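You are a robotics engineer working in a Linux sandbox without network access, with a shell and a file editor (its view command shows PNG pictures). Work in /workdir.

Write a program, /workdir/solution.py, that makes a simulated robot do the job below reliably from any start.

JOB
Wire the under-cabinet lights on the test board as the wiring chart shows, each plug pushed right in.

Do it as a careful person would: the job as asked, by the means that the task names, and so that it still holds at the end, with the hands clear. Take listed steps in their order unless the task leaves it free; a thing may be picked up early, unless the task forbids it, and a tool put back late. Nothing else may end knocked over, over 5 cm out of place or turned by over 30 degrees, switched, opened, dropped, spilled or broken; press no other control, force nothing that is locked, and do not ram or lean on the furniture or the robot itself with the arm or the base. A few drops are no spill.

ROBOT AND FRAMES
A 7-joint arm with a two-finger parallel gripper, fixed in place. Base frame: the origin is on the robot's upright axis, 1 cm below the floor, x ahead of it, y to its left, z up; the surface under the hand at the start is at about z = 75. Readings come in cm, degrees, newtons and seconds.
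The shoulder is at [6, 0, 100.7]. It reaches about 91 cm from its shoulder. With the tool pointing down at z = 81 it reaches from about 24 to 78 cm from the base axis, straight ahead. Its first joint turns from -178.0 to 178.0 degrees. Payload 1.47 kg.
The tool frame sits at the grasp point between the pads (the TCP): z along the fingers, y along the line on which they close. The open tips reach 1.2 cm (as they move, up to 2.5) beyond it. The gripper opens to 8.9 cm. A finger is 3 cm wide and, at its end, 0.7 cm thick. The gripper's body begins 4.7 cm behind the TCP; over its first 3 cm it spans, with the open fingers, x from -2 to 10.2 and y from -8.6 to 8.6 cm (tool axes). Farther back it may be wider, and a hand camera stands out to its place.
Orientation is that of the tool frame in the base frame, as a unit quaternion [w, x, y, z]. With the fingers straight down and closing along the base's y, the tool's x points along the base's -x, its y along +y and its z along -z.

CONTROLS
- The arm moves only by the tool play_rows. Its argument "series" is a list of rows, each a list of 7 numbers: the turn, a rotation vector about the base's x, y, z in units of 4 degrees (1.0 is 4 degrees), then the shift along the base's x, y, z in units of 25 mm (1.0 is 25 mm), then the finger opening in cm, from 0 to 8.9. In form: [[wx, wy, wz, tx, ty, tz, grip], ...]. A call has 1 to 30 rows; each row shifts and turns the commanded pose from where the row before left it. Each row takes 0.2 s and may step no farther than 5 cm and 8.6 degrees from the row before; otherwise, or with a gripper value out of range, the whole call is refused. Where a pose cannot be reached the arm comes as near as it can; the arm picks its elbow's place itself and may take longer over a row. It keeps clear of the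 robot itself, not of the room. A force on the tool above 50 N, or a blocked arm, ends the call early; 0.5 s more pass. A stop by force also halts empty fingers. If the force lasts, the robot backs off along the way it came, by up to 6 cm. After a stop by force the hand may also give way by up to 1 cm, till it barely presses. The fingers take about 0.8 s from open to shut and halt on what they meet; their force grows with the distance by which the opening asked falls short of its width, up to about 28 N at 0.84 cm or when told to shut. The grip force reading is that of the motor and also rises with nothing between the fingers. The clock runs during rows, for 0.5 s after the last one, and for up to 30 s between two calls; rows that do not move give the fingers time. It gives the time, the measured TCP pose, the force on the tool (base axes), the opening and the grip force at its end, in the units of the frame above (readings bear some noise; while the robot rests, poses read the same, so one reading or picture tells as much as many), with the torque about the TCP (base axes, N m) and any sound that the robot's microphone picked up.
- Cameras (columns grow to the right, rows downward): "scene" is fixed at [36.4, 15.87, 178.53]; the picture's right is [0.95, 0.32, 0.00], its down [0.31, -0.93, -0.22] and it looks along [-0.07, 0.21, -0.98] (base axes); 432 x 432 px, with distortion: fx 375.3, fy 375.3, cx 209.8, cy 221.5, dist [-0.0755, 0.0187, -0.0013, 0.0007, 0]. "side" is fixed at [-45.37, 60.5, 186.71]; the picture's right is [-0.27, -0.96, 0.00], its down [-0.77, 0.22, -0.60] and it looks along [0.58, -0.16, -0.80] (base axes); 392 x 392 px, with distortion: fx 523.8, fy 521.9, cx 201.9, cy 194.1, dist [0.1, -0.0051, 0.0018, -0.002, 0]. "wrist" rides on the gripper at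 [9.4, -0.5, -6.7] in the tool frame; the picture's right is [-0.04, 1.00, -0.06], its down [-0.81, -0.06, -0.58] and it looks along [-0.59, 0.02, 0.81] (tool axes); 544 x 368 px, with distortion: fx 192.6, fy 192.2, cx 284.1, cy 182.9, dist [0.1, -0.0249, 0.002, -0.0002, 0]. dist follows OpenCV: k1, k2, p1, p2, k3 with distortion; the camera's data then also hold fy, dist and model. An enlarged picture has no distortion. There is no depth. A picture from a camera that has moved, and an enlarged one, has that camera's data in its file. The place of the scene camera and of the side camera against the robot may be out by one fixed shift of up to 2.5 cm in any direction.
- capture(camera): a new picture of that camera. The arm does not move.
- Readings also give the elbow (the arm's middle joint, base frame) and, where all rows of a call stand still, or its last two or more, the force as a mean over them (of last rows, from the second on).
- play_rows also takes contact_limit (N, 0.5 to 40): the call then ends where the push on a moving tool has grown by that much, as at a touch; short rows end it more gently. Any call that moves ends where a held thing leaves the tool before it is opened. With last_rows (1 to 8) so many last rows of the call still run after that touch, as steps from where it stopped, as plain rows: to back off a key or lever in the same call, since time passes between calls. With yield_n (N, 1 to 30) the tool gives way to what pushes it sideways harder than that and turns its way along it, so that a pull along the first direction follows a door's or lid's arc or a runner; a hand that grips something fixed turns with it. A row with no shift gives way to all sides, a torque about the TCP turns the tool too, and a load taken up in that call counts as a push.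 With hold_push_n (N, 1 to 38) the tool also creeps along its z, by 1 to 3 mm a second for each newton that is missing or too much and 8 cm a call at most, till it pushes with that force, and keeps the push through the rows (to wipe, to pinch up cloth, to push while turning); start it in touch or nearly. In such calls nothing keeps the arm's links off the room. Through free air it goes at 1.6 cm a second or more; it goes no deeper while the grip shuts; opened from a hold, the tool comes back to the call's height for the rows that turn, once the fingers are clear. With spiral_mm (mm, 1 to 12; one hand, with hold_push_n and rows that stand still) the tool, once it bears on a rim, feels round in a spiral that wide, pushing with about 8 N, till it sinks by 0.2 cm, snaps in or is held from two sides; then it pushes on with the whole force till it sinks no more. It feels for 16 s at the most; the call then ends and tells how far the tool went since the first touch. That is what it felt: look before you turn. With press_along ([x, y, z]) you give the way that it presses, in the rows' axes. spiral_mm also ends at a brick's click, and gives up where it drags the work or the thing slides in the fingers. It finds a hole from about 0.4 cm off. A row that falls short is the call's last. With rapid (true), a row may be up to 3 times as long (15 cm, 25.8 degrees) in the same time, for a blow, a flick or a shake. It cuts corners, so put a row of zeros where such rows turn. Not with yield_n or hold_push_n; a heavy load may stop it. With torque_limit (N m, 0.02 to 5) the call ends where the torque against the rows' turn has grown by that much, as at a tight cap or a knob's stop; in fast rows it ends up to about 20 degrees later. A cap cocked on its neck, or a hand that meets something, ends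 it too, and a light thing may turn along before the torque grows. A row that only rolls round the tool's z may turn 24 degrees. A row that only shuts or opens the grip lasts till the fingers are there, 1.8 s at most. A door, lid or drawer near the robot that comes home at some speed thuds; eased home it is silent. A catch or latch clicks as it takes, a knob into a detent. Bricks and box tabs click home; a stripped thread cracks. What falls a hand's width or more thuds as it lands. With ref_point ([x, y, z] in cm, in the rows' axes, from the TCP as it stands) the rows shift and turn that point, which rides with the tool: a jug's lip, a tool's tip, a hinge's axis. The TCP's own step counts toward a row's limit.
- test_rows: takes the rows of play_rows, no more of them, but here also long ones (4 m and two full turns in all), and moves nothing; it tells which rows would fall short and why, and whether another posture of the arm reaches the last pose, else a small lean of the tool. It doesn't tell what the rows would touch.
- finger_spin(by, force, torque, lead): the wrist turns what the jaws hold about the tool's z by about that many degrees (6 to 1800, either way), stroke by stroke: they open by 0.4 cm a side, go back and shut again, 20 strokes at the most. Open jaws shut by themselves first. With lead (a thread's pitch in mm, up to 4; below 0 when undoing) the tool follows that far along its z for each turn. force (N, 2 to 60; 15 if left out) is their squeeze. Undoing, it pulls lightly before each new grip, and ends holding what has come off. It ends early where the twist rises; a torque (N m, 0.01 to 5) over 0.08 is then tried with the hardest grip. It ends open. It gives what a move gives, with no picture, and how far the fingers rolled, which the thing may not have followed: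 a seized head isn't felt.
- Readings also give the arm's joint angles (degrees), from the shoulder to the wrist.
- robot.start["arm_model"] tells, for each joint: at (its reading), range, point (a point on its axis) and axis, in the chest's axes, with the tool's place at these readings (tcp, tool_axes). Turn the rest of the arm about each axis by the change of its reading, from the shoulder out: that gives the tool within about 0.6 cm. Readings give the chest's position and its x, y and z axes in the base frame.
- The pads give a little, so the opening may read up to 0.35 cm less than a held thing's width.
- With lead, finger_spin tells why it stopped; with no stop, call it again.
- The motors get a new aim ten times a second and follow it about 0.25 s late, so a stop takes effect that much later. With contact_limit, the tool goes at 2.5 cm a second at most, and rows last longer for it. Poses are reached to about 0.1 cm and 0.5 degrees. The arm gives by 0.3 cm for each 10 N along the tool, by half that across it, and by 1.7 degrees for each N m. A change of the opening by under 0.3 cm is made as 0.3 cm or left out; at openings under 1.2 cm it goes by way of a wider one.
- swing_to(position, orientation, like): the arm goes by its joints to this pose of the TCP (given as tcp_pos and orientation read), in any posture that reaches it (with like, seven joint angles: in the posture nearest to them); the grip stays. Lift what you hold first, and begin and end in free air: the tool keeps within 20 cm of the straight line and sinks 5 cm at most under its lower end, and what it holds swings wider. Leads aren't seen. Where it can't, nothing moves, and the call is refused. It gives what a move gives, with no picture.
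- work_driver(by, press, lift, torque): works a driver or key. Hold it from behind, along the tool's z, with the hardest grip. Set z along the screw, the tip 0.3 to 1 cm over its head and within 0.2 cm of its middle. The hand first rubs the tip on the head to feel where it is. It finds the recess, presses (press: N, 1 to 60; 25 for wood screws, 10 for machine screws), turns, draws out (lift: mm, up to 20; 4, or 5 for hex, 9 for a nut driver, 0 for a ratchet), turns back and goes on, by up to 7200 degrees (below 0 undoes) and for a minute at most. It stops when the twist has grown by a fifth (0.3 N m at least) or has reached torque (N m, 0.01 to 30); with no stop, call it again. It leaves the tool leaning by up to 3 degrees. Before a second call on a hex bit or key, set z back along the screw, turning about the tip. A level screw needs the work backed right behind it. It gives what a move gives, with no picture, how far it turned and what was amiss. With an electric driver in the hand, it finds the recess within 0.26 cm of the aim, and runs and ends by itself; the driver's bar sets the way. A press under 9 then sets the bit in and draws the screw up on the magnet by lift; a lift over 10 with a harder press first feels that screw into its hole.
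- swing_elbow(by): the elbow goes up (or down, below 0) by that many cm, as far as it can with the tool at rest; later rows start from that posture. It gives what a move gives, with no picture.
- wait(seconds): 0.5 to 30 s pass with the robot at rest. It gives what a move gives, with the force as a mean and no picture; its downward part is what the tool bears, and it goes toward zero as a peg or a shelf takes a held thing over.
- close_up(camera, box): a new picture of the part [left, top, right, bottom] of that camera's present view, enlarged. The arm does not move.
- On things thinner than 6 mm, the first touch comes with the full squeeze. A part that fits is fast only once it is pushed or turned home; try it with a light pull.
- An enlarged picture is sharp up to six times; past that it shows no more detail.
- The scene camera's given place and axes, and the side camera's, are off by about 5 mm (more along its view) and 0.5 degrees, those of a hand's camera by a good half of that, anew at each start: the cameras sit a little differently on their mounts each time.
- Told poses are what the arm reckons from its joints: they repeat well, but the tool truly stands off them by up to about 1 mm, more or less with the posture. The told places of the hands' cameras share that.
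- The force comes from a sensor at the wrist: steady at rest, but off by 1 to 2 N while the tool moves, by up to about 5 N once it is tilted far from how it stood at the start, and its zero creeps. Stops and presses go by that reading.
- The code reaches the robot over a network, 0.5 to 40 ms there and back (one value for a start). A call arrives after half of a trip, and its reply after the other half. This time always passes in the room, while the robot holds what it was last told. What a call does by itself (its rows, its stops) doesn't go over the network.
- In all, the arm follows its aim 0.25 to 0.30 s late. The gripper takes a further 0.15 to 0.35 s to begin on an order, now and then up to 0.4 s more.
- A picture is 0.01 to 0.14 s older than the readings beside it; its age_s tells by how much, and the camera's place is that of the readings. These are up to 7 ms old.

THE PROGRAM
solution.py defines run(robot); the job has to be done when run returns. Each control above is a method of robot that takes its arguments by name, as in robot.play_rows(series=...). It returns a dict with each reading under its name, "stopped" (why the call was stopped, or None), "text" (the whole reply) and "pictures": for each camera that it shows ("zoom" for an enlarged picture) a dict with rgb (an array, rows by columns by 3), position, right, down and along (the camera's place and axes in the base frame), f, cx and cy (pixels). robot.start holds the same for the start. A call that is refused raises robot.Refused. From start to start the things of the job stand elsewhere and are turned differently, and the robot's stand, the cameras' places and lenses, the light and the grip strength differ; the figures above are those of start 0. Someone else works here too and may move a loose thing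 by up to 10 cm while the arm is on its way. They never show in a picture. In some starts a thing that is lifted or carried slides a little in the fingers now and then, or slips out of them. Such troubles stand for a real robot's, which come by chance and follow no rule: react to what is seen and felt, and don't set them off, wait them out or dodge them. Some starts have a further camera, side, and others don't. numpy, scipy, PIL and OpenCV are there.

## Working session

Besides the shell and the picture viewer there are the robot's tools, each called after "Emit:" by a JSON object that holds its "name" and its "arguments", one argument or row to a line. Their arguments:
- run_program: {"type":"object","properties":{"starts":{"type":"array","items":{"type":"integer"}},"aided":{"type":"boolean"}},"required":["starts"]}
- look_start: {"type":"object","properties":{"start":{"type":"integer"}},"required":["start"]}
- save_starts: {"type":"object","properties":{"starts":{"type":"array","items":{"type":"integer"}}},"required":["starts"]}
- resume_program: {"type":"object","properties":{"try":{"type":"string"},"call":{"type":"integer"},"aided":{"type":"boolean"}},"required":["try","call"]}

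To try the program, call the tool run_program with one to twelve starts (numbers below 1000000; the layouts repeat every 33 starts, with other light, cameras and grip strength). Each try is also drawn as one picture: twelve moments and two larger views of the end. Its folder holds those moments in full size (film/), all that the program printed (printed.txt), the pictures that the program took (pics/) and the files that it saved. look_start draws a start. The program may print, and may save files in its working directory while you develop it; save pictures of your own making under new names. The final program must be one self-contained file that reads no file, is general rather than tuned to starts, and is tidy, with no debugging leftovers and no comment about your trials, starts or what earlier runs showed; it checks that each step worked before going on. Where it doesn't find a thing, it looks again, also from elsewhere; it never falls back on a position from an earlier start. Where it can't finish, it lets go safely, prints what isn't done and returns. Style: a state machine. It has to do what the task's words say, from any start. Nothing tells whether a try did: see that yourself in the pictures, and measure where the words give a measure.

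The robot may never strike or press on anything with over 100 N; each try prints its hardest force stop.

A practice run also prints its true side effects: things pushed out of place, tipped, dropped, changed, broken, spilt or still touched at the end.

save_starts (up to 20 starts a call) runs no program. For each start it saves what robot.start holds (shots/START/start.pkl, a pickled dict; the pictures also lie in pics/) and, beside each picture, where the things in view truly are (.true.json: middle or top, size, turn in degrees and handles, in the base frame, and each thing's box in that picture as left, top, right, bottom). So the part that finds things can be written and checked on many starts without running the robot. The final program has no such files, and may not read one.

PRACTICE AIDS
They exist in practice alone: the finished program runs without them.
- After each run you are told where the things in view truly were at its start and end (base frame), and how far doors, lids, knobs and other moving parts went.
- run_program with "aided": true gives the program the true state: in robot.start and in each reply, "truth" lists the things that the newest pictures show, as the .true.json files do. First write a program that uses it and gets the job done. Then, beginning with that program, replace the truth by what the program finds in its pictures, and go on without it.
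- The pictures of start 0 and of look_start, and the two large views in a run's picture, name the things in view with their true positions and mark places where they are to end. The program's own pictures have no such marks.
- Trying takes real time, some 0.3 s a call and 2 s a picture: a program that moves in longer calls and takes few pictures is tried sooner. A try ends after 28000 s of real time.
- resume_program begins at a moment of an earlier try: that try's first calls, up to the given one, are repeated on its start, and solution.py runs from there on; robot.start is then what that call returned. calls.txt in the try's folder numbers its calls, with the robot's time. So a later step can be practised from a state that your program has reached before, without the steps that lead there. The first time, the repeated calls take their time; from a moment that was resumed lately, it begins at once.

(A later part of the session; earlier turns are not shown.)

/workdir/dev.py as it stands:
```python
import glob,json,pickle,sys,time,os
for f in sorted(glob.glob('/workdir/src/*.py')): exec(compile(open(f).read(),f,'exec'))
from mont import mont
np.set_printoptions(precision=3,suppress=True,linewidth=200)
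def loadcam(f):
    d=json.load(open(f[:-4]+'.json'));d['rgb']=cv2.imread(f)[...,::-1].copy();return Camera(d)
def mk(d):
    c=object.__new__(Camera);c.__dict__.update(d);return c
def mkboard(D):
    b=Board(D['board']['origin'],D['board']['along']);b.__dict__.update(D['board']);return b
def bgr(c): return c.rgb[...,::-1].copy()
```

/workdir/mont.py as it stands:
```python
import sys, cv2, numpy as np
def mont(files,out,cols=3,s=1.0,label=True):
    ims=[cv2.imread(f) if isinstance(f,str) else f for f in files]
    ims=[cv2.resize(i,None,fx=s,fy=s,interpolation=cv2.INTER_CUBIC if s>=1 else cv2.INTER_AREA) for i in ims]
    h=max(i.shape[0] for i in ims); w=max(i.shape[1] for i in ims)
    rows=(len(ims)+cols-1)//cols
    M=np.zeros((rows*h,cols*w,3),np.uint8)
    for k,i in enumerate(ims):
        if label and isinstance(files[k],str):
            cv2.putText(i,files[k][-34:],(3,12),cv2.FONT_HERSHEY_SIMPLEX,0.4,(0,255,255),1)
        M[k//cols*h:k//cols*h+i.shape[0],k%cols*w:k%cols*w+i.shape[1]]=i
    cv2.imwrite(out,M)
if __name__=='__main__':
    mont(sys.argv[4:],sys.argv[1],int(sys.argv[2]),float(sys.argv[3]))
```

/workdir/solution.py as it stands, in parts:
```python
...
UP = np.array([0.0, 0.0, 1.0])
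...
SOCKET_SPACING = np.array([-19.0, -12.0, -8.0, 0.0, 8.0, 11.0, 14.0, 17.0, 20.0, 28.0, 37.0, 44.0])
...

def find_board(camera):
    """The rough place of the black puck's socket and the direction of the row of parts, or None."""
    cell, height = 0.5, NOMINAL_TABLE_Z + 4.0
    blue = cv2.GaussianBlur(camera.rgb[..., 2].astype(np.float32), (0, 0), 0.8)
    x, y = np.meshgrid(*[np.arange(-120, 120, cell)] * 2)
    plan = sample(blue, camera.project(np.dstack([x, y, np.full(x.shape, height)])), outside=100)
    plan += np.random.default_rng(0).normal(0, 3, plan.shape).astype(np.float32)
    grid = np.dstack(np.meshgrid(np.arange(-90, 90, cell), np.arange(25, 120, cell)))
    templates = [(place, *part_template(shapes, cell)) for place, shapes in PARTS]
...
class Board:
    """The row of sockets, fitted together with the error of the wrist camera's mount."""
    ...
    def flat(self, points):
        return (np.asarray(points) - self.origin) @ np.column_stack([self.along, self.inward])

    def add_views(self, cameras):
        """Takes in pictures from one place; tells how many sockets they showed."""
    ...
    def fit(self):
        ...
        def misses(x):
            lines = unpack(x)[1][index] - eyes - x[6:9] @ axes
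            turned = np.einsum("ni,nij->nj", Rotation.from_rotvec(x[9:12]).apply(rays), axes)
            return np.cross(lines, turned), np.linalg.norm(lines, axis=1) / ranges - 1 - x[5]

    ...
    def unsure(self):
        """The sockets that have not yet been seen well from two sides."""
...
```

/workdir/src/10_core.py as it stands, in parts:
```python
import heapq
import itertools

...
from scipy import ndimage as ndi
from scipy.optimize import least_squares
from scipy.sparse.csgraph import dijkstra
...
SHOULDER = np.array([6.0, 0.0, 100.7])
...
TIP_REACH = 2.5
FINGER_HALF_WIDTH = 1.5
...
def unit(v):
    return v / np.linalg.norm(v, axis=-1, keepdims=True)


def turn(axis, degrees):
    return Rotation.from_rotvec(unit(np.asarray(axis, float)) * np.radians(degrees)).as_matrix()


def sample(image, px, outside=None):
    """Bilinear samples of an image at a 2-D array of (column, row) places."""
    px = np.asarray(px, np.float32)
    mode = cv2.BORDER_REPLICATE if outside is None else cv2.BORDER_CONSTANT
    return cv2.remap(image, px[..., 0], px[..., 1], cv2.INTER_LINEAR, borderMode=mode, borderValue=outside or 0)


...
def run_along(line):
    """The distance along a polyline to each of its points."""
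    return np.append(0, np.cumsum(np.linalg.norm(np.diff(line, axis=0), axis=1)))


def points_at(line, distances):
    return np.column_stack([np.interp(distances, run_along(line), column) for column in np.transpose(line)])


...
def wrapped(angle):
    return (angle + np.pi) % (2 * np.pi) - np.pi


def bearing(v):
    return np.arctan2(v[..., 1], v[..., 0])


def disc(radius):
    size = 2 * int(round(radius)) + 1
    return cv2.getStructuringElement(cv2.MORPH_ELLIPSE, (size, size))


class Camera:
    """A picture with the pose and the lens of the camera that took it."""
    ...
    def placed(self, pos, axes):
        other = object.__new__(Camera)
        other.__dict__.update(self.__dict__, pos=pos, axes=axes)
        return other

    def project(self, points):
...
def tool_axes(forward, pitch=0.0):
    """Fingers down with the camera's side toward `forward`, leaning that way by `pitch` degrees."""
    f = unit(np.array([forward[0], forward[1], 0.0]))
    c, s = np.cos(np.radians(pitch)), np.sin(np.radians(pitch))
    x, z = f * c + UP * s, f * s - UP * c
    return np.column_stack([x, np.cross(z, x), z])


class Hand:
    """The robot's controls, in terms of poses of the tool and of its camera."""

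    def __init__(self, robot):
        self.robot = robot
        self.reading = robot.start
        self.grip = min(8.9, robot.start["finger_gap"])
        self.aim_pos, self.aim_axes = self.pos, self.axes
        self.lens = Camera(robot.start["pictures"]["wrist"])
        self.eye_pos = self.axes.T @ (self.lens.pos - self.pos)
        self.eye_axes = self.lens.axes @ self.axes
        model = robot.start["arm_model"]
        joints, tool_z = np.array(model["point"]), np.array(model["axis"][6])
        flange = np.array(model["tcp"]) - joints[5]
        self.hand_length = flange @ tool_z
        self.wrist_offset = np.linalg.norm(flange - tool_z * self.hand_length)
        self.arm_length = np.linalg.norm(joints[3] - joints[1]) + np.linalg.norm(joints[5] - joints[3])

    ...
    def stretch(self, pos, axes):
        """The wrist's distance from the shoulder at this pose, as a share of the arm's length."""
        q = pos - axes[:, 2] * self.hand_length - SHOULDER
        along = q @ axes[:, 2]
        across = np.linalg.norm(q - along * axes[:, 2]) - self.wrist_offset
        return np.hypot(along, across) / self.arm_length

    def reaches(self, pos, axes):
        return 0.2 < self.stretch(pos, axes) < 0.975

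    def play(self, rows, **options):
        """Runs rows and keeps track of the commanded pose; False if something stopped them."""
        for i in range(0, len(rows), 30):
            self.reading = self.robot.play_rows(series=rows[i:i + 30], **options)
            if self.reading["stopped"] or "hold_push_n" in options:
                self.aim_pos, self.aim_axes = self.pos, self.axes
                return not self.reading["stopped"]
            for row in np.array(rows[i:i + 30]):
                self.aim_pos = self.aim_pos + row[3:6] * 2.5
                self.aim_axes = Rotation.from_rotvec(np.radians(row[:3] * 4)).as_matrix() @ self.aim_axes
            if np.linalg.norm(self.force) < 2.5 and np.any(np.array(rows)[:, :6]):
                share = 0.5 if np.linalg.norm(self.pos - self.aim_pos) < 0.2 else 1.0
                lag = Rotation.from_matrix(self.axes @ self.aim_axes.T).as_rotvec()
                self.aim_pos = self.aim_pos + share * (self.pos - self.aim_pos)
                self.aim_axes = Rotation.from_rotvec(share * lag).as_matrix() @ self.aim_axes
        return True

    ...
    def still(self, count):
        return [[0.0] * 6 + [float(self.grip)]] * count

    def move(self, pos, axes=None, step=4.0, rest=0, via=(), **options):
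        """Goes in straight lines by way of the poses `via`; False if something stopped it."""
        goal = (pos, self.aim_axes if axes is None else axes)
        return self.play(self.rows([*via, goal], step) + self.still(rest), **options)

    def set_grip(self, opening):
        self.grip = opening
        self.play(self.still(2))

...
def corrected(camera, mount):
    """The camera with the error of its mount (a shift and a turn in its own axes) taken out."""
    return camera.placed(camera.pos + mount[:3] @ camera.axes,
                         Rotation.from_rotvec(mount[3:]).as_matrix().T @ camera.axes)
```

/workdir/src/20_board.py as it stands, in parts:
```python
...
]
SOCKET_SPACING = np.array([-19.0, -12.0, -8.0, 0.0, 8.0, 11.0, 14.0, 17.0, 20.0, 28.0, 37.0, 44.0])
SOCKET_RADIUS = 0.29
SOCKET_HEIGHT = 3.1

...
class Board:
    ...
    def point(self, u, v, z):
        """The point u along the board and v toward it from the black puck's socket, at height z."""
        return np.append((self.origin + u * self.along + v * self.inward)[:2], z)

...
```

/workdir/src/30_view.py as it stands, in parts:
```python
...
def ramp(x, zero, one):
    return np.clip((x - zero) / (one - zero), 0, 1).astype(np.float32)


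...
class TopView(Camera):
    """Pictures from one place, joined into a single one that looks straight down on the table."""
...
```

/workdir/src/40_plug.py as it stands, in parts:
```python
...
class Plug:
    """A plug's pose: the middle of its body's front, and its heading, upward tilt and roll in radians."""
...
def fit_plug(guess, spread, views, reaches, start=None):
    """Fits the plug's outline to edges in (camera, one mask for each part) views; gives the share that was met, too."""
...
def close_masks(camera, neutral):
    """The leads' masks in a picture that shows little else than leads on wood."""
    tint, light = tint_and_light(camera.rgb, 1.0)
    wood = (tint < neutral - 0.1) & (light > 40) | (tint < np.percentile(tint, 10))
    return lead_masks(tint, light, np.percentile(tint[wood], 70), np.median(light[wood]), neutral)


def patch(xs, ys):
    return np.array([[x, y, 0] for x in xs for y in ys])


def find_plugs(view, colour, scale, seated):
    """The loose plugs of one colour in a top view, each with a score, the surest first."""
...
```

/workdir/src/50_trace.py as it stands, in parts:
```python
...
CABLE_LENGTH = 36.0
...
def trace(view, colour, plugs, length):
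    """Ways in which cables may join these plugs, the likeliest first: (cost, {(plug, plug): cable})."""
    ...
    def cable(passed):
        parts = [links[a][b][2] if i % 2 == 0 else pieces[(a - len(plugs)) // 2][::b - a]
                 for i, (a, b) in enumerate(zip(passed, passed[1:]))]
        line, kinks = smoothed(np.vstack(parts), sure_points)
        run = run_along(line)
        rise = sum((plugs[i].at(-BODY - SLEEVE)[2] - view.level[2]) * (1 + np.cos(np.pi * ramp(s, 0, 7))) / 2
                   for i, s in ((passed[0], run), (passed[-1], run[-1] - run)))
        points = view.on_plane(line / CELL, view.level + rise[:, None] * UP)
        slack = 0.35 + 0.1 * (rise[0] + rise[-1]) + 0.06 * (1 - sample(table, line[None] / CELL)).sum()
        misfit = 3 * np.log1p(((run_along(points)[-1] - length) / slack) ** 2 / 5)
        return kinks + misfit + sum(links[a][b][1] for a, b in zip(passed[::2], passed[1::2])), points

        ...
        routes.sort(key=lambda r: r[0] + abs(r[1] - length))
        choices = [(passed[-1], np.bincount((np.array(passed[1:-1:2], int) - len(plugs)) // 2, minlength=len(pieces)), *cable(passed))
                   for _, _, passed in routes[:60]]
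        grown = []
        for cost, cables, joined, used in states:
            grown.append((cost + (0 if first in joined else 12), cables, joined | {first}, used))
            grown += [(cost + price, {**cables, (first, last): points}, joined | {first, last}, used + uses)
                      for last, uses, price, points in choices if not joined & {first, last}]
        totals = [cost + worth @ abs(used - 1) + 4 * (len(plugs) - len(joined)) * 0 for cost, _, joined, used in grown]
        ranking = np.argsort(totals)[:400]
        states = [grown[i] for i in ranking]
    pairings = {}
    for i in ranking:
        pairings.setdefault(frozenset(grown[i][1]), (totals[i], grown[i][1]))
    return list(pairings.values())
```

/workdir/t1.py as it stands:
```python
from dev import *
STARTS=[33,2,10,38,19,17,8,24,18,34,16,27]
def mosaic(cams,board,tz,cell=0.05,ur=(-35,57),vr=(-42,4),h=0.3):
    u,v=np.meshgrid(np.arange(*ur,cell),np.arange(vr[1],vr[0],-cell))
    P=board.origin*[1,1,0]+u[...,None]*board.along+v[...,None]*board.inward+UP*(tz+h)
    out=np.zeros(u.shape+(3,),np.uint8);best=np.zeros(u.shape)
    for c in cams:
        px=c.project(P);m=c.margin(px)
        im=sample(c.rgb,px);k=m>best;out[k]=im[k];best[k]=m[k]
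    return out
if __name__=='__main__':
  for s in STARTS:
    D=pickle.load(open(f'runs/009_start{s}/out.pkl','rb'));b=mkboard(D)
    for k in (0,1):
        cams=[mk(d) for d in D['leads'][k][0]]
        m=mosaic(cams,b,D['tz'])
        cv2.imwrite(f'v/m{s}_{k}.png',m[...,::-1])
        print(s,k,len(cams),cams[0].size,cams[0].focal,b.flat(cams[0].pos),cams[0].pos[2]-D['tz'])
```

View /workdir/v/a.png

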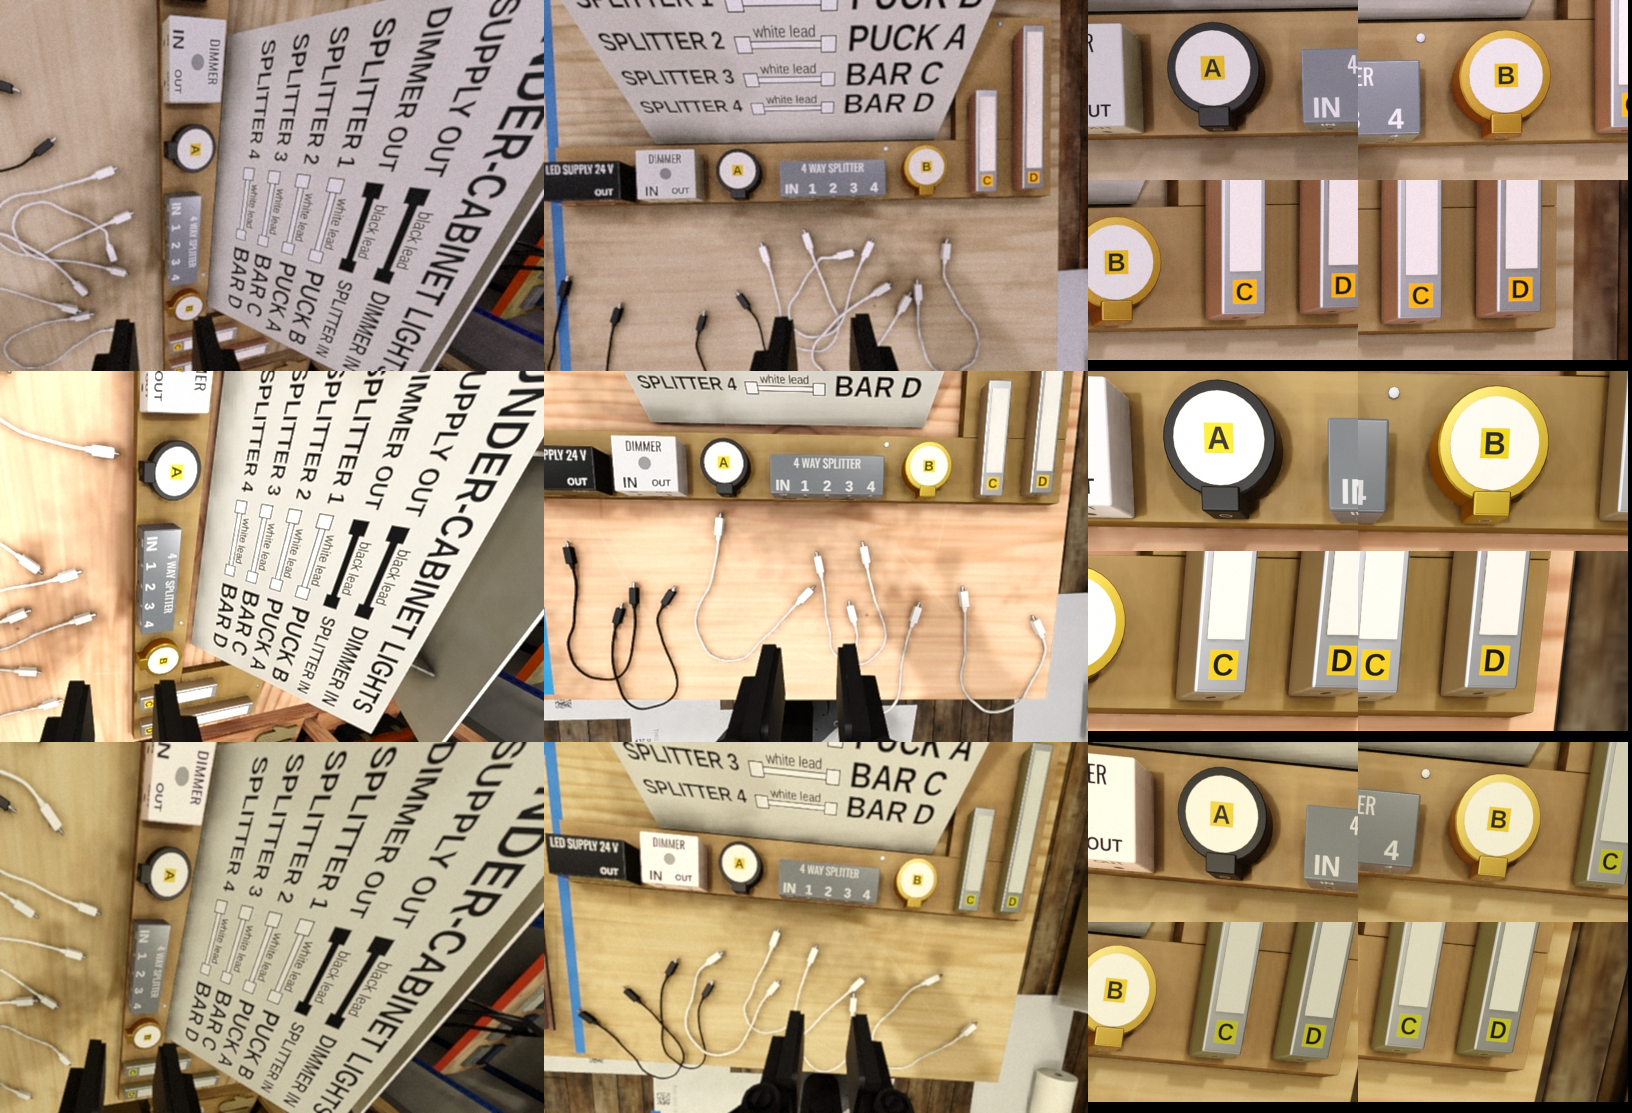

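```bash
cd /workdir && cat > src/25_chart.py <<'E'
# ---------------------------------------------------------------------------------------------- the chart

FEED_LINKS = [(0, 1), (2, 4)]
OUTLETS = [5, 6, 7, 8]
LIGHTS = {3: 3.9, 9: 3.9, 10: 1.8, 11: 1.8}  # socket: how far behind it the light's label lies
CHART_FOOT, CHART_SLOPE = 9.0, np.radians(55)


def flattened(camera, corner, right, down, size, cell):
    """The picture of a rectangle in space, as seen square on."""
    grid = np.dstack(np.meshgrid(*[np.arange(0, side, cell) for side in size]))
    return sample(camera.rgb, camera.project(corner + grid @ np.array([right, down])), outside=0).astype(np.float32)


def letters(image, stroke):
    """Dark marks on a lighter ground: their boxes (left, top, width, height) and their shapes at a common size."""
    light = cv2.GaussianBlur(image[..., :2].mean(2), (0, 0), 1) + 4
    ink = light < 0.68 * cv2.morphologyEx(light, cv2.MORPH_CLOSE, disc(stroke))
    count, labels, stats, _ = cv2.connectedComponentsWithStats(np.uint8(ink), connectivity=4)
    shapes = []
    for label in range(1, count):
        left, top, width, height, _ = stats[label]
        shape = cv2.resize(np.float32(labels[top:top + height, left:left + width] == label), (24, 24), interpolation=cv2.INTER_AREA)
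        shape = cv2.GaussianBlur(shape, (0, 0), 1.5).ravel()
        shapes.append((shape - shape.mean()) / (24 * shape.std() + 1e-6))
    return stats[1:, :4], np.array(shapes)


def label_place(board, socket):
    return board.sockets[socket] + board.inward * LIGHTS[socket] + UP * 1.2


def read_label(camera, board, socket):
    """The shape of the letter on a light, or None."""
    cell = 0.03
    corner = label_place(board, socket) + 3 * (board.inward - board.along)
    boxes, shapes = letters(flattened(camera, corner, board.along, -board.inward, (6, 6), cell), 0.25 / cell)
    fitting = (abs(boxes[:, 2:] * cell - 1.1) < 0.45).all(1) & (abs((boxes[:, :2] + boxes[:, 2:] / 2) * cell - 3) < 1.6).all(1)
    return shapes[fitting][0] if fitting.sum() == 1 else None


def chart_place(board, u, up_the_sheet):
    foot = board.point(u, CHART_FOOT, board.origin[2] - SOCKET_HEIGHT)
    return foot + up_the_sheet * (board.inward * np.cos(CHART_SLOPE) + UP * np.sin(CHART_SLOPE))


def read_chart(camera, board, labels):
    """For each outlet of the splitter the socket of its light, from the letters that end the chart's last rows."""
    cell, corner = 0.05, chart_place(board, 10, 24)
    image = flattened(camera, corner, board.along, chart_place(board, 10, 23) - corner, (22, 25), cell)
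    boxes, shapes = letters(image, 0.5 / cell)
    boxes = boxes * cell
    tall = (abs(boxes[:, 3] - 2.1) < 0.75) & (boxes[:, 2] > 0.7) & (boxes[:, 2] < 8)
    boxes, shapes = boxes[tall], shapes[tall]
    levels, rights = boxes[:, 1] + boxes[:, 3] / 2, boxes[:, 0] + boxes[:, 2]
    gaps = np.where(abs(levels[:, None] - levels) < 0.7, boxes[:, 0] - rights[:, None], np.inf)
    followed = (gaps > -0.5) & (gaps < 1.2)
    row_ends = np.flatnonzero(followed.any(0) & ~followed.any(1) & (boxes[:, 2] < 2.5))
    likeness = shapes[row_ends] @ np.array(labels).T if len(row_ends) else np.zeros((0, 4))
    rows = [i for i in np.argsort(levels[row_ends]) if likeness[i].max() > 0.6][-4:]
    if len(rows) < 4 or np.ptp(np.diff(levels[row_ends[rows]])) > 1.0 or len(set(likeness[rows].argmax(1))) < 4:
        return None
    return [list(LIGHTS)[i] for i in likeness[rows].argmax(1)]


E
sed -i 's/^SOCKET_HEIGHT = 3.1/SOCKET_HEIGHT = 3.0/; s/np.array(\[-19.0, -12.0/np.array([-18.55, -12.0/' src/20_board.py
cat > t12.py <<'E'
import dev
from dev import *
from t1 import STARTS
src=open('src/25_chart.py').read().replace("    if len(rows) < 4 or","    print(np.sort(likeness[rows],1)[:,-2:].ravel().round(2),levels[row_ends[rows]],boxes[row_ends[rows],3],len(row_ends),end=' ')\n    if len(rows) < 4 or")
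exec(src)
ims=[]
for s in STARTS:
    D=pickle.load(open(f'runs/009_start{s}/out.pkl','rb'));b=mkboard(D)
    L=[read_label(mk(d),b,k) for d,k in zip(D['labels'],LIGHTS)]
    print(s,[l is not None for l in L],end=' ')
    c=mk(D['chart']);corner=chart_place(b,10,24)
    ims.append(np.uint8(flattened(c,corner,b.along,chart_place(b,10,23)-corner,(22,25),0.1))[...,::-1])
    if all(l is not None for l in L): print(read_chart(c,b,L))
mont(ims,'v/a.png',6,1)
E
python3 t12.py
```

```text
33 [True, True, True, True] [] [] [] 4 None
2 [True, True, True, True] [] [] [] 5 None
10 [True, True, True, True] [-0.18  0.98] [9.175] [2.15] 4 None
38 [True, True, True, True] [-0.22  0.97] [10.7] [2.2] 4 None
19 [True, True, True, True] [] [] [] 5 None
17 [True, True, True, True] [ 0.6   0.91 -0.21  0.95  0.49  0.98  0.59  0.89] [ 6.675 10.025 13.325 16.6  ] [2.25 2.25 2.45 2.5 ] 5 [9, 3, 10, 11]
8 [True, True, True, True] [ 0.62  0.89 -0.16  0.95] [ 6.875 10.3  ] [2.25 2.3 ] 5 None
24 [True, True, True, True] [] [] [] 5 None
18 [True, True, True, True] [-0.2   0.95] [10.] [2.5] 3 None
34 [True, True, True, True] [] [] [] 5 None
16 [True, True, True, True] [] [] [] 5 None
27 [True, True, True, True] [ 0.64  0.91 -0.25  0.87] [ 7.35 10.75] [2.3 2.3] 5 None
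```

View /workdir/v/a.png

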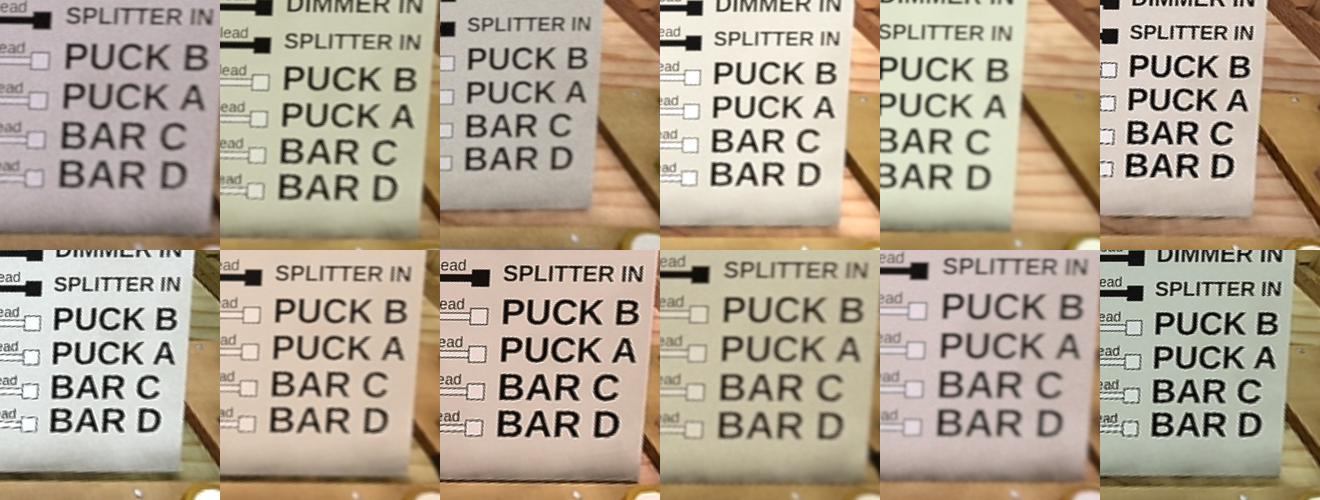

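```bash
cd /workdir && sed -i 's/chart_place(board, 10, 24)/chart_place(board, 6, 24)/; s/chart_place(board, 10, 23) - corner, (22, 25)/chart_place(board, 6, 23) - corner, (32, 24)/; s/abs(boxes\[:, 3\] - 2.1) < 0.75/abs(boxes[:, 3] - 2.5) < 0.7/; s/(gaps < 1.2)/(gaps < 2.2)/; s/(boxes\[:, 2\] < 2.5))/(boxes[:, 2] < 3))/; s/(boxes\[:, 2\] < 8)/(boxes[:, 2] < 12)/' src/25_chart.py && python3 t12.py | cut -c1-170
```

```text
33 [True, True, True, True] [ 0.67  0.95 -0.1   0.9   0.55  0.97  0.67  0.96] [ 5.75   9.75  13.625 17.5  ] [2.6  2.5  2.75 2.7 ] 4 [9, 3, 10, 11]
2 [True, True, True, True] [ 0.7   0.94 -0.16  0.95  0.55  0.98  0.62  0.97] [ 7.95  11.625 15.25  18.8  ] [2.4  2.35 2.6  2.6 ] 4 [9, 3, 10, 11]
10 [True, True, True, True] [ 0.7   0.97 -0.18  0.98  0.54  0.97  0.65  0.98] [ 5.8    9.175 12.5   15.775] [2.2  2.15 2.3  2.35] 4 [9, 3, 10, 11]
38 [True, True, True, True] [ 0.66  0.94 -0.22  0.97  0.5   0.98  0.7   0.98] [ 7.3 10.7 14.1 17.4] [2.2 2.2 2.4 2.4] 4 [9, 3, 10, 11]
19 [True, True, True, True] [ 0.61  0.96 -0.11  0.93  0.52  0.98  0.66  0.98] [ 7.    10.625 14.2   17.725] [2.3  2.25 2.5  2.45] 4 [9, 3, 10, 11]
17 [True, True, True, True] [ 0.6   0.91 -0.21  0.95  0.49  0.98  0.59  0.89] [ 6.675 10.025 13.325 16.6  ] [2.25 2.25 2.45 2.5 ] 4 [9, 3, 10, 11]
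8 [True, True, True, True] [ 0.62  0.89 -0.16  0.95  0.58  0.99  0.63  0.98] [ 6.875 10.3   13.7   17.   ] [2.25 2.3  2.4  2.5 ] 4 [9, 3, 10, 11]
24 [True, True, True, True] [ 0.69  0.89 -0.11  0.96  0.52  0.98  0.6   0.97] [ 6.15   9.825 13.45  17.05 ] [2.4  2.35 2.6  2.6 ] 4 [9, 3, 10, 11]
18 [True, True, True, True] [ 0.63  0.94 -0.2   0.95  0.54  0.98  0.62  0.95] [ 6.225 10.    13.75  17.4  ] [2.55 2.5  2.7  2.7 ] 4 [9, 3, 10, 11]
34 [True, True, True, True] [ 0.64  0.9  -0.08  0.9   0.49  0.97  0.65  0.95] [ 6.     9.925 13.775 17.575] [2.5  2.35 2.65 2.65] 4 [9, 3, 10, 11]
16 [True, True, True, True] [ 0.59  0.9  -0.13  0.89  0.52  0.97  0.66  0.94] [ 5.7  9.6 13.5 17.3] [2.5 2.3 2.7 2.6] 4 [9, 3, 10, 11]
27 [True, True, True, True] [ 0.64  0.91 -0.25  0.87  0.57  0.95  0.62  0.94] [ 7.35 10.75 14.15 17.45] [2.3 2.3 2.5 2.5] 4 [9, 3, 10, 11]
```

```bash
cd /workdir && grep -E "^(touch|grip|front|in |open|spiral)" runs/008_start0/log.txt | cut -c1-190 | head -28; cat mk.sh
```

```text
touch 48.8 [-0.086  0.242 -0.03 ] F [-0.  -0.4  0.3] gap 2.2 0.1 ['stopped in row 10: the force on the tool changed by as much as was ask']
grip 52.3 [-0.079  0.234  0.15 ] F [-0.   0.2  0.1] gap 1.12 27.8 []
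front 57.9 [ 0.041 -0.315  0.001] F [-0.  -0.1 -0.3] gap 1.12 28.4 []
in 0.0 59.1 [-0.014 -0.038  0.011] F [ 0.1 -0.1 -0.3] gap 1.12 28.2 []
in 0.3 60.2 [0.024 0.235 0.081] F [ 0.6 -1.6  1.6] gap 1.12 27.9 []
in 0.6 61.3 [0.035 0.397 0.101] F [ 0.  -5.3  3.7] gap 1.12 27.7 []
in 0.9 62.5 [0.031 0.561 0.101] F [-0.2 -9.7  5.6] gap 1.12 27.7 []
in 1.2 63.6 [0.047 0.702 0.131] F [  0.5 -14.7   7.2] gap 1.12 27.4 []
in 1.5 64.7 [0.041 1.03  0.091] F [  0.2 -14.5   7. ] gap 1.12 27.7 ['heard: snap']
in 1.8 65.9 [0.034 1.038 0.091] F [  0.9 -21.2   9.7] gap 1.12 28.0 []
in 2.1 67.0 [0.034 1.038 0.101] F [  0.5 -30.   13.3] gap 1.12 27.9 []
open 70.1 [0.019 1.025 0.101] F [ 0.  -0.6  0.3] gap 1.93 0.0 []
touch 78.9 [-0.006 -0.042 -0.07 ] F [0.4 0.  0.6] gap 2.2 0.0 ['stopped in row 10: the force on the tool changed by as much as was ask']
grip 82.1 [-0.004 -0.028  0.04 ] F [-0.1  0.1 -0.1] gap 1.12 28.5 []
front 88.1 [ 0.033 -0.336  0.053] F [-0.1 -0.2  0. ] gap 1.12 28.0 []
in 0.0 89.2 [-0.014  0.011 -0.007] F [-0.5 -0.4 -0.2] gap 1.12 27.5 []
in 0.3 90.4 [-0.016  0.189  0.003] F [ 0.1 -2.6  0.9] gap 1.12 28.3 []
in 0.6 91.5 [0.007 0.335 0.013] F [ 0.2 -5.7  1.9] gap 1.12 28.0 []
in 0.9 92.6 [-0.032  0.56   0.043] F [ 2.3 -9.6  2.7] gap 1.12 29.0 []
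in 1.2 93.8 [-0.038  0.824  0.043] F [ 1.8 -9.4  2.8] gap 1.12 27.5 ['heard: snap']
in 1.5 94.9 [-0.038  0.888  0.053] F [  2.8 -13.5   4.9] gap 1.12 27.6 []
in 1.8 96.0 [-0.035  0.916  0.083] F [  4.7 -19.9   7.1] gap 1.12 28.1 []
in 2.1 97.2 [-0.048  0.996  0.043] F [  7.2 -25.8   9.5] gap 1.12 27.5 []
open 100.3 [-0.048  0.996  0.053] F [ 0.1  0.2 -0.1] gap 1.93 0.1 []
touch 107.4 [ 0.037 -0.001 -0.042] F [-0.1 -0.1  0.1] gap 2.2 0.2 ['stopped in row 8: the force on the tool changed by as much as was aske']
grip 110.6 [0.039 0.013 0.058] F [ 0.3  0.1 -0.2] gap 1.12 28.1 []
front 116.7 [-0.032 -0.312  0.05 ] F [ 0.3 -0.1  0.1] gap 1.12 27.9 []
spiral 134.3 [-0.073  0.475 -0.03 ] F [ -2.7 -10.9   4.3] gap 1.12 28.2 ['the tool went since the first touch: [0.24, 0.07, 0.02]']
mk () 
{ 
    ( cat base.py;
    sed -n '2,/^if __name__/p' board.py | sed '$d';
    cat $1 ) > solution.py
}
```

```bash
cd /workdir && python3 - <<'E'
s=open('src/10_core.py').read()
s=s.replace("import heapq\n","import enum\nimport functools\nimport heapq\n").replace("import least_squares","import least_squares, linear_sum_assignment")
s=s.replace('''            if self.reading["stopped"] or "hold_push_n" in options:
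                self.aim_pos, self.aim_axes = self.pos, self.axes
                return not self.reading["stopped"]
''','''            if self.reading["stopped"] or "out of reach" in self.reading["text"]:
                self.aim_pos, self.aim_axes = self.pos, self.axes
                return False
''')
s=s.replace('''    def set_grip(self, opening):''','''    def travel(self, pos, axes, **options):
        """A move that turns the tool the way round which keeps the last joint off its stop."""
        def twist(p, r):
            return wrapped(bearing(r[:, 0]) - bearing(p - SHOULDER)) + bearing(p - SHOULDER)

        half = np.degrees(twist(pos, axes) - twist(self.aim_pos, self.aim_axes)) / 2
        via = [((self.aim_pos + pos) / 2, turn(UP, half) @ self.aim_axes)] if abs(half) > 70 else []
        return self.move(pos, axes, via=via, **options)

    def viewpoint(self, eye, axes):
        """The tool's pose with the camera at `eye`, leaning away from the robot as far as the reach demands."""
        outward = unit((eye - SHOULDER) * [1, 1, 0])
        for lean in range(0, 45, 5):
            leaning = turn(np.cross(outward, UP), lean) @ axes
            if self.stretch(eye - leaning @ self.eye_pos, leaning) < 0.96:
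                break
        return eye - leaning @ self.eye_pos, leaning

    def raise_elbow(self):
        """Brings an elbow that has wandered to one side back over the arm; only in free air."""
        joints = list(self.reading["joint angles"])
        if abs(joints[2]) > 12:
            joints[0], joints[2], joints[4] = float(np.degrees(bearing(self.pos - SHOULDER))), 0, 0
            try:
                self.reading = self.robot.swing_to(position=self.reading["tcp_pos"], like=joints,
                                                   orientation=self.reading["orientation"])
            except self.robot.Refused:
                self.reading = self.robot.swing_elbow(by=30)
            self.aim_pos, self.aim_axes = self.pos, self.axes
            self.play(self.still(1))

    def set_grip(self, opening):''')
s=s.replace('''class Hand:''','''def tip_drop(axes):
    """How far the fingertips' lowest corner lies below the TCP."""
    return -TIP_REACH * axes[2, 2] + FINGER_HALF_WIDTH * abs(axes[2, 0])


class Hand:''')
open('src/10_core.py','w').write(s)
s=open('src/50_trace.py').read()
s=s.replace(" + 4 * (len(plugs) - len(joined)) * 0","").replace("((run_along(points)[-1] - length) / slack) ** 2 / 5","(max(abs(run_along(points)[-1] - length) - 0.9, 0) / slack) ** 2 / 3")
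open('src/50_trace.py','w').write(s)
E
cat > src/60_plan.py <<'E'
# ---------------------------------------------------------------------------------------------- choosing the next move

NODES = 46
PLUG_NODES = 5
BLOCKED = 4.0


class Lead:
    """A lead as a chain of points about 1 cm apart from tip to tip, with the socket, if any, of each end."""

    def __init__(self, colour, line, sockets):
        self.colour, self.line, self.sockets = colour, line, tuple(sockets)
        from_end = np.minimum(np.arange(NODES), np.arange(NODES)[::-1])
        self.radii = np.interp(from_end, [0, 1, 3, 5], [BARREL_RADIUS, BODY_HALF, BODY_HALF, CABLE_RADIUS])
        self.tops = np.interp(from_end, [0, 1, 3, 5, 9], [0.85, 1.1, 1.1, 0.7, 0.4])
        for end, socket in enumerate(sockets):
            if socket is not None:
                self.tops[self.nodes(end)] += (SOCKET_HEIGHT - BODY_HALF) * ramp(np.arange(NODES), 12, 5)

    @staticmethod
    def nodes(end):
        return np.arange(NODES)[::1 - 2 * end]

    def pose(self, end, node=1):
        """The point that many nodes from an end, and the way that the lead points there."""
        line = self.line[self.nodes(end)]
        return line[node], unit(line[node] - line[node + 3])

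    def dragged(self, held, goal, sockets=None):
        """The lead as it would lie after the nodes `held` had been taken in a straight line to `goal`."""
        steps, stiffness = 16, 12.0
        line, spacing = self.line, run_along(self.line)[-1] / (NODES - 1)
        pinned = np.concatenate([held] + [self.nodes(end)[:PLUG_NODES] for end in (0, 1) if self.sockets[end] is not None])
        first, second = (np.diff(np.eye(NODES), n, axis=0) for n in (1, 2))
        bending = second.T * np.where(self.radii[1:-1] > 0.3, 100, 1) * stiffness @ second
        start, end = line[held].mean(0), goal.mean(0)
        spin = np.degrees(wrapped(bearing(goal[0] - goal[-1]) - bearing(line[held[0]] - line[held[-1]])))
        speed = np.full(NODES, 0.1)
        for share in np.minimum(np.arange(1, steps + 3) / steps, 1):
            drag, wish = np.where(self.radii > 0.3, 4.0, 1.0) / (speed + 0.02), np.zeros((NODES, 2))
            drag[pinned] = 1e5
            wish[held] = start + share * (end - start) + (self.line[held] - start) @ turn(UP, share * spin)[:2, :2].T - line[held]
            sides = first @ line
            pull = (first[:, :, None] * unit(sides)[:, None]).reshape(NODES - 1, -1)
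            shift = np.linalg.solve(np.kron(np.diag(drag) + bending, np.eye(2)) + 3e3 * pull.T @ pull,
                                    (drag[:, None] * wish - bending @ line).ravel()
                                    + 3e3 * pull.T @ (spacing - np.linalg.norm(sides, axis=1))).reshape(-1, 2)
            line, speed = line + shift, np.linalg.norm(shift, axis=1)
        return Lead(self.colour, line, sockets or self.sockets)

    def hindrance(self, front, heading, skip=()):
        """How much this lead is in the way of fingers that take hold of something just behind `front`."""
        keep = np.ones(NODES)
        keep[list(skip)] = 0
        fine = np.arange(0, NODES - 0.9, 0.5)
        x, y, radii, tops, keep = (np.interp(fine, np.arange(NODES), values) for values in (
            (self.line - front) @ heading, (self.line - front) @ [-heading[1], heading[0]], self.radii, self.tops, keep))

        def within(rear, fore, half_width):
            gap = np.hypot(np.maximum(np.maximum(rear - x, x - fore), 0), np.maximum(abs(y) - half_width, 0)) - radii
            return (keep == 1) * np.where(gap < 0, 1, 0.35 * ramp(gap, 2.5, 0))

        under_finger = np.where(radii > 0.25, 6 + 6 * (tops > 2), np.interp(tops, [0.4, 2.0, 3.0], [1.0, 2.5, 6]))
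        return float(np.max([within(-3.1, -0.3, 1.4 + 0.25 * tops) * under_finger, within(-3.0, 0, 0.35) * 6,
                             within(0, 1.0, 0.3) * np.where(tops > 1.2, 5, 2), within(-6, -3, 0.3) * 2]))


def hindrance(leads, index, end, node=1):
    """How hard it is to take hold of a lead from that many nodes behind one of its tips."""
    front, heading = leads[index].pose(end, node)
    own = Lead.nodes(end)[max(node - 6, 0):node + 11]
    return max(lead.hindrance(front, heading, own if i == index else ()) for i, lead in enumerate(leads))


def plan_moves(leads, board, open_links, first_cost):
    """The best order found in which to plug in the loose ends, as (lead, end, socket)."""
    @functools.lru_cache(None)
    def after(index, moves):
        if not moves:
            return leads[index]
        lead, (end, socket) = after(index, moves[:-1]), moves[-1]
        spacing = run_along(lead.line)[-1] / (NODES - 1)
        goal = board.sockets[socket] + np.outer(BARREL - spacing * np.arange(PLUG_NODES), board.inward)
        return lead.dragged(Lead.nodes(end)[:PLUG_NODES], goal[:, :2], [socket if e == end else lead.sockets[e] for e in (0, 1)])

    @functools.lru_cache(None)
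    def trouble(index, moves, end, other, other_moves):
        own = Lead.nodes(end)[:12] if other == index else ()
        return after(other, other_moves).hindrance(*after(index, moves).pose(end), own)

    def choices(state):
        taken = {socket for index, moves in enumerate(state) for socket in leads[index].sockets + tuple(m[1] for m in moves)}
        for index, moves in enumerate(state):
            sockets = [dict(moves).get(end, leads[index].sockets[end]) for end in (0, 1)]
            for end, link in itertools.product((0, 1), open_links[leads[index].colour]):
                for socket, partner in (link, link[::-1]):
                    fits = partner not in taken if sockets[1 - end] is None else partner == sockets[1 - end]
                    if sockets[end] is None and socket not in taken and fits:
                        yield index, end, socket

    plans = {((),) * len(leads): (0.0, [])}
    while True:
        longer = {}
        for state, (cost, order) in plans.items():
            for index, end, socket in choices(state):
                way = np.linalg.norm(after(index, state[index]).pose(end)[0] - board.sockets[socket, :2])
                price = 0.003 * way ** 2 + max(trouble(index, state[index], end, *other) for other in enumerate(state))
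                price += 0 if order else first_cost(index, end, socket)
                key = state[:index] + (state[index] + ((end, socket),),) + state[index + 1:]
                if cost + price < longer.get(key, [np.inf])[0]:
                    longer[key] = cost + price, order + [(index, end, socket)]
        if not longer:
            return min(plans.values())[1]
        plans = dict(sorted(longer.items(), key=lambda item: item[1][0])[:150])


E
cat > src/70_job.py <<'E'
# ---------------------------------------------------------------------------------------------- the job

# Where the sockets are looked at from: the side, the hand's lean, and the sockets in each picture.
SOCKET_TOUR = [
    (1, 28, [[4, 5], [6, 7], [8]]), (1, 0, [[4, 5], [6, 7], [8]]), (1, 20, [[0], [1, 2]]), (1, 15, [[3]]),
    (1, 15, [[9]]), (1, 20, [[10], [11]]), (-1, 20, [[10], [11]]), (-1, 15, [[9]]),
    (-1, 0, [[4, 5], [6, 7], [8]]), (-1, 28, [[4, 5], [6, 7], [8]]), (-1, 15, [[3]]), (-1, 20, [[1, 2]]), (-1, 20, [[0]]),
]
# Where the leads are looked at from: along the board, toward it, and above the table.
SURVEY_PLACES = [(10, -16, 55), (22, -18, 52), (-2, -18, 52), (12, -26, 50)]
CARRY_HEIGHT = 4.8
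TIP_CLEARANCE = 0.12
FINGER_SETBACK = 0.25
MAX_PUSH = 36.0
MAX_ROUNDS = 60


class State(enum.Enum):
    FIND_BOARD = "find_board"
    READ_CHART = "read_chart"
    FIND_SOCKETS = "find_sockets"
    FEEL_TABLE = "feel_table"
    SURVEY = "survey"
    CHOOSE = "choose"
    PULL_FREE = "pull_free"
    INSPECT = "inspect"
    PICK_UP = "pick_up"
    CARRY = "carry"
    INSERT = "insert"
    PRESS_HOME = "press_home"
    UNPLUG = "unplug"
    LAY_DOWN = "lay_down"
    FINISH = "finish"


class Job:
    """The state machine: each state is a method that returns the next state."""

    def __init__(self, robot):
        self.robot, self.hand = robot, Hand(robot)
        self.board = self.links = self.table_z = self.view = None
        self.scale, self.neutral = None, None
        self.seated, self.loose_fit, self.presses = [], set(), {}
        self.plugs, self.pairings = {}, {}
        self.leads, self.lead_plugs = [], []
        self.setbacks = []
        self.rounds = self.doubts = 0
        self.move = self.plug = self.socket = self.held = None
        self.problem = None

    def run(self):
        state = State.FIND_BOARD
        while state is not None:
            state = getattr(self, state.value)()

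    def give_up(self, problem):
        self.problem = problem
        return State.FINISH

    # -- helpers

    def look_from(self, eye, axes):
        return self.hand.travel(*self.hand.viewpoint(eye, axes), rest=1)

    def close_up(self, targets, room):
        return corrected(self.hand.close_up(targets, room), self.board.mount)

    def colour_of(self, socket):
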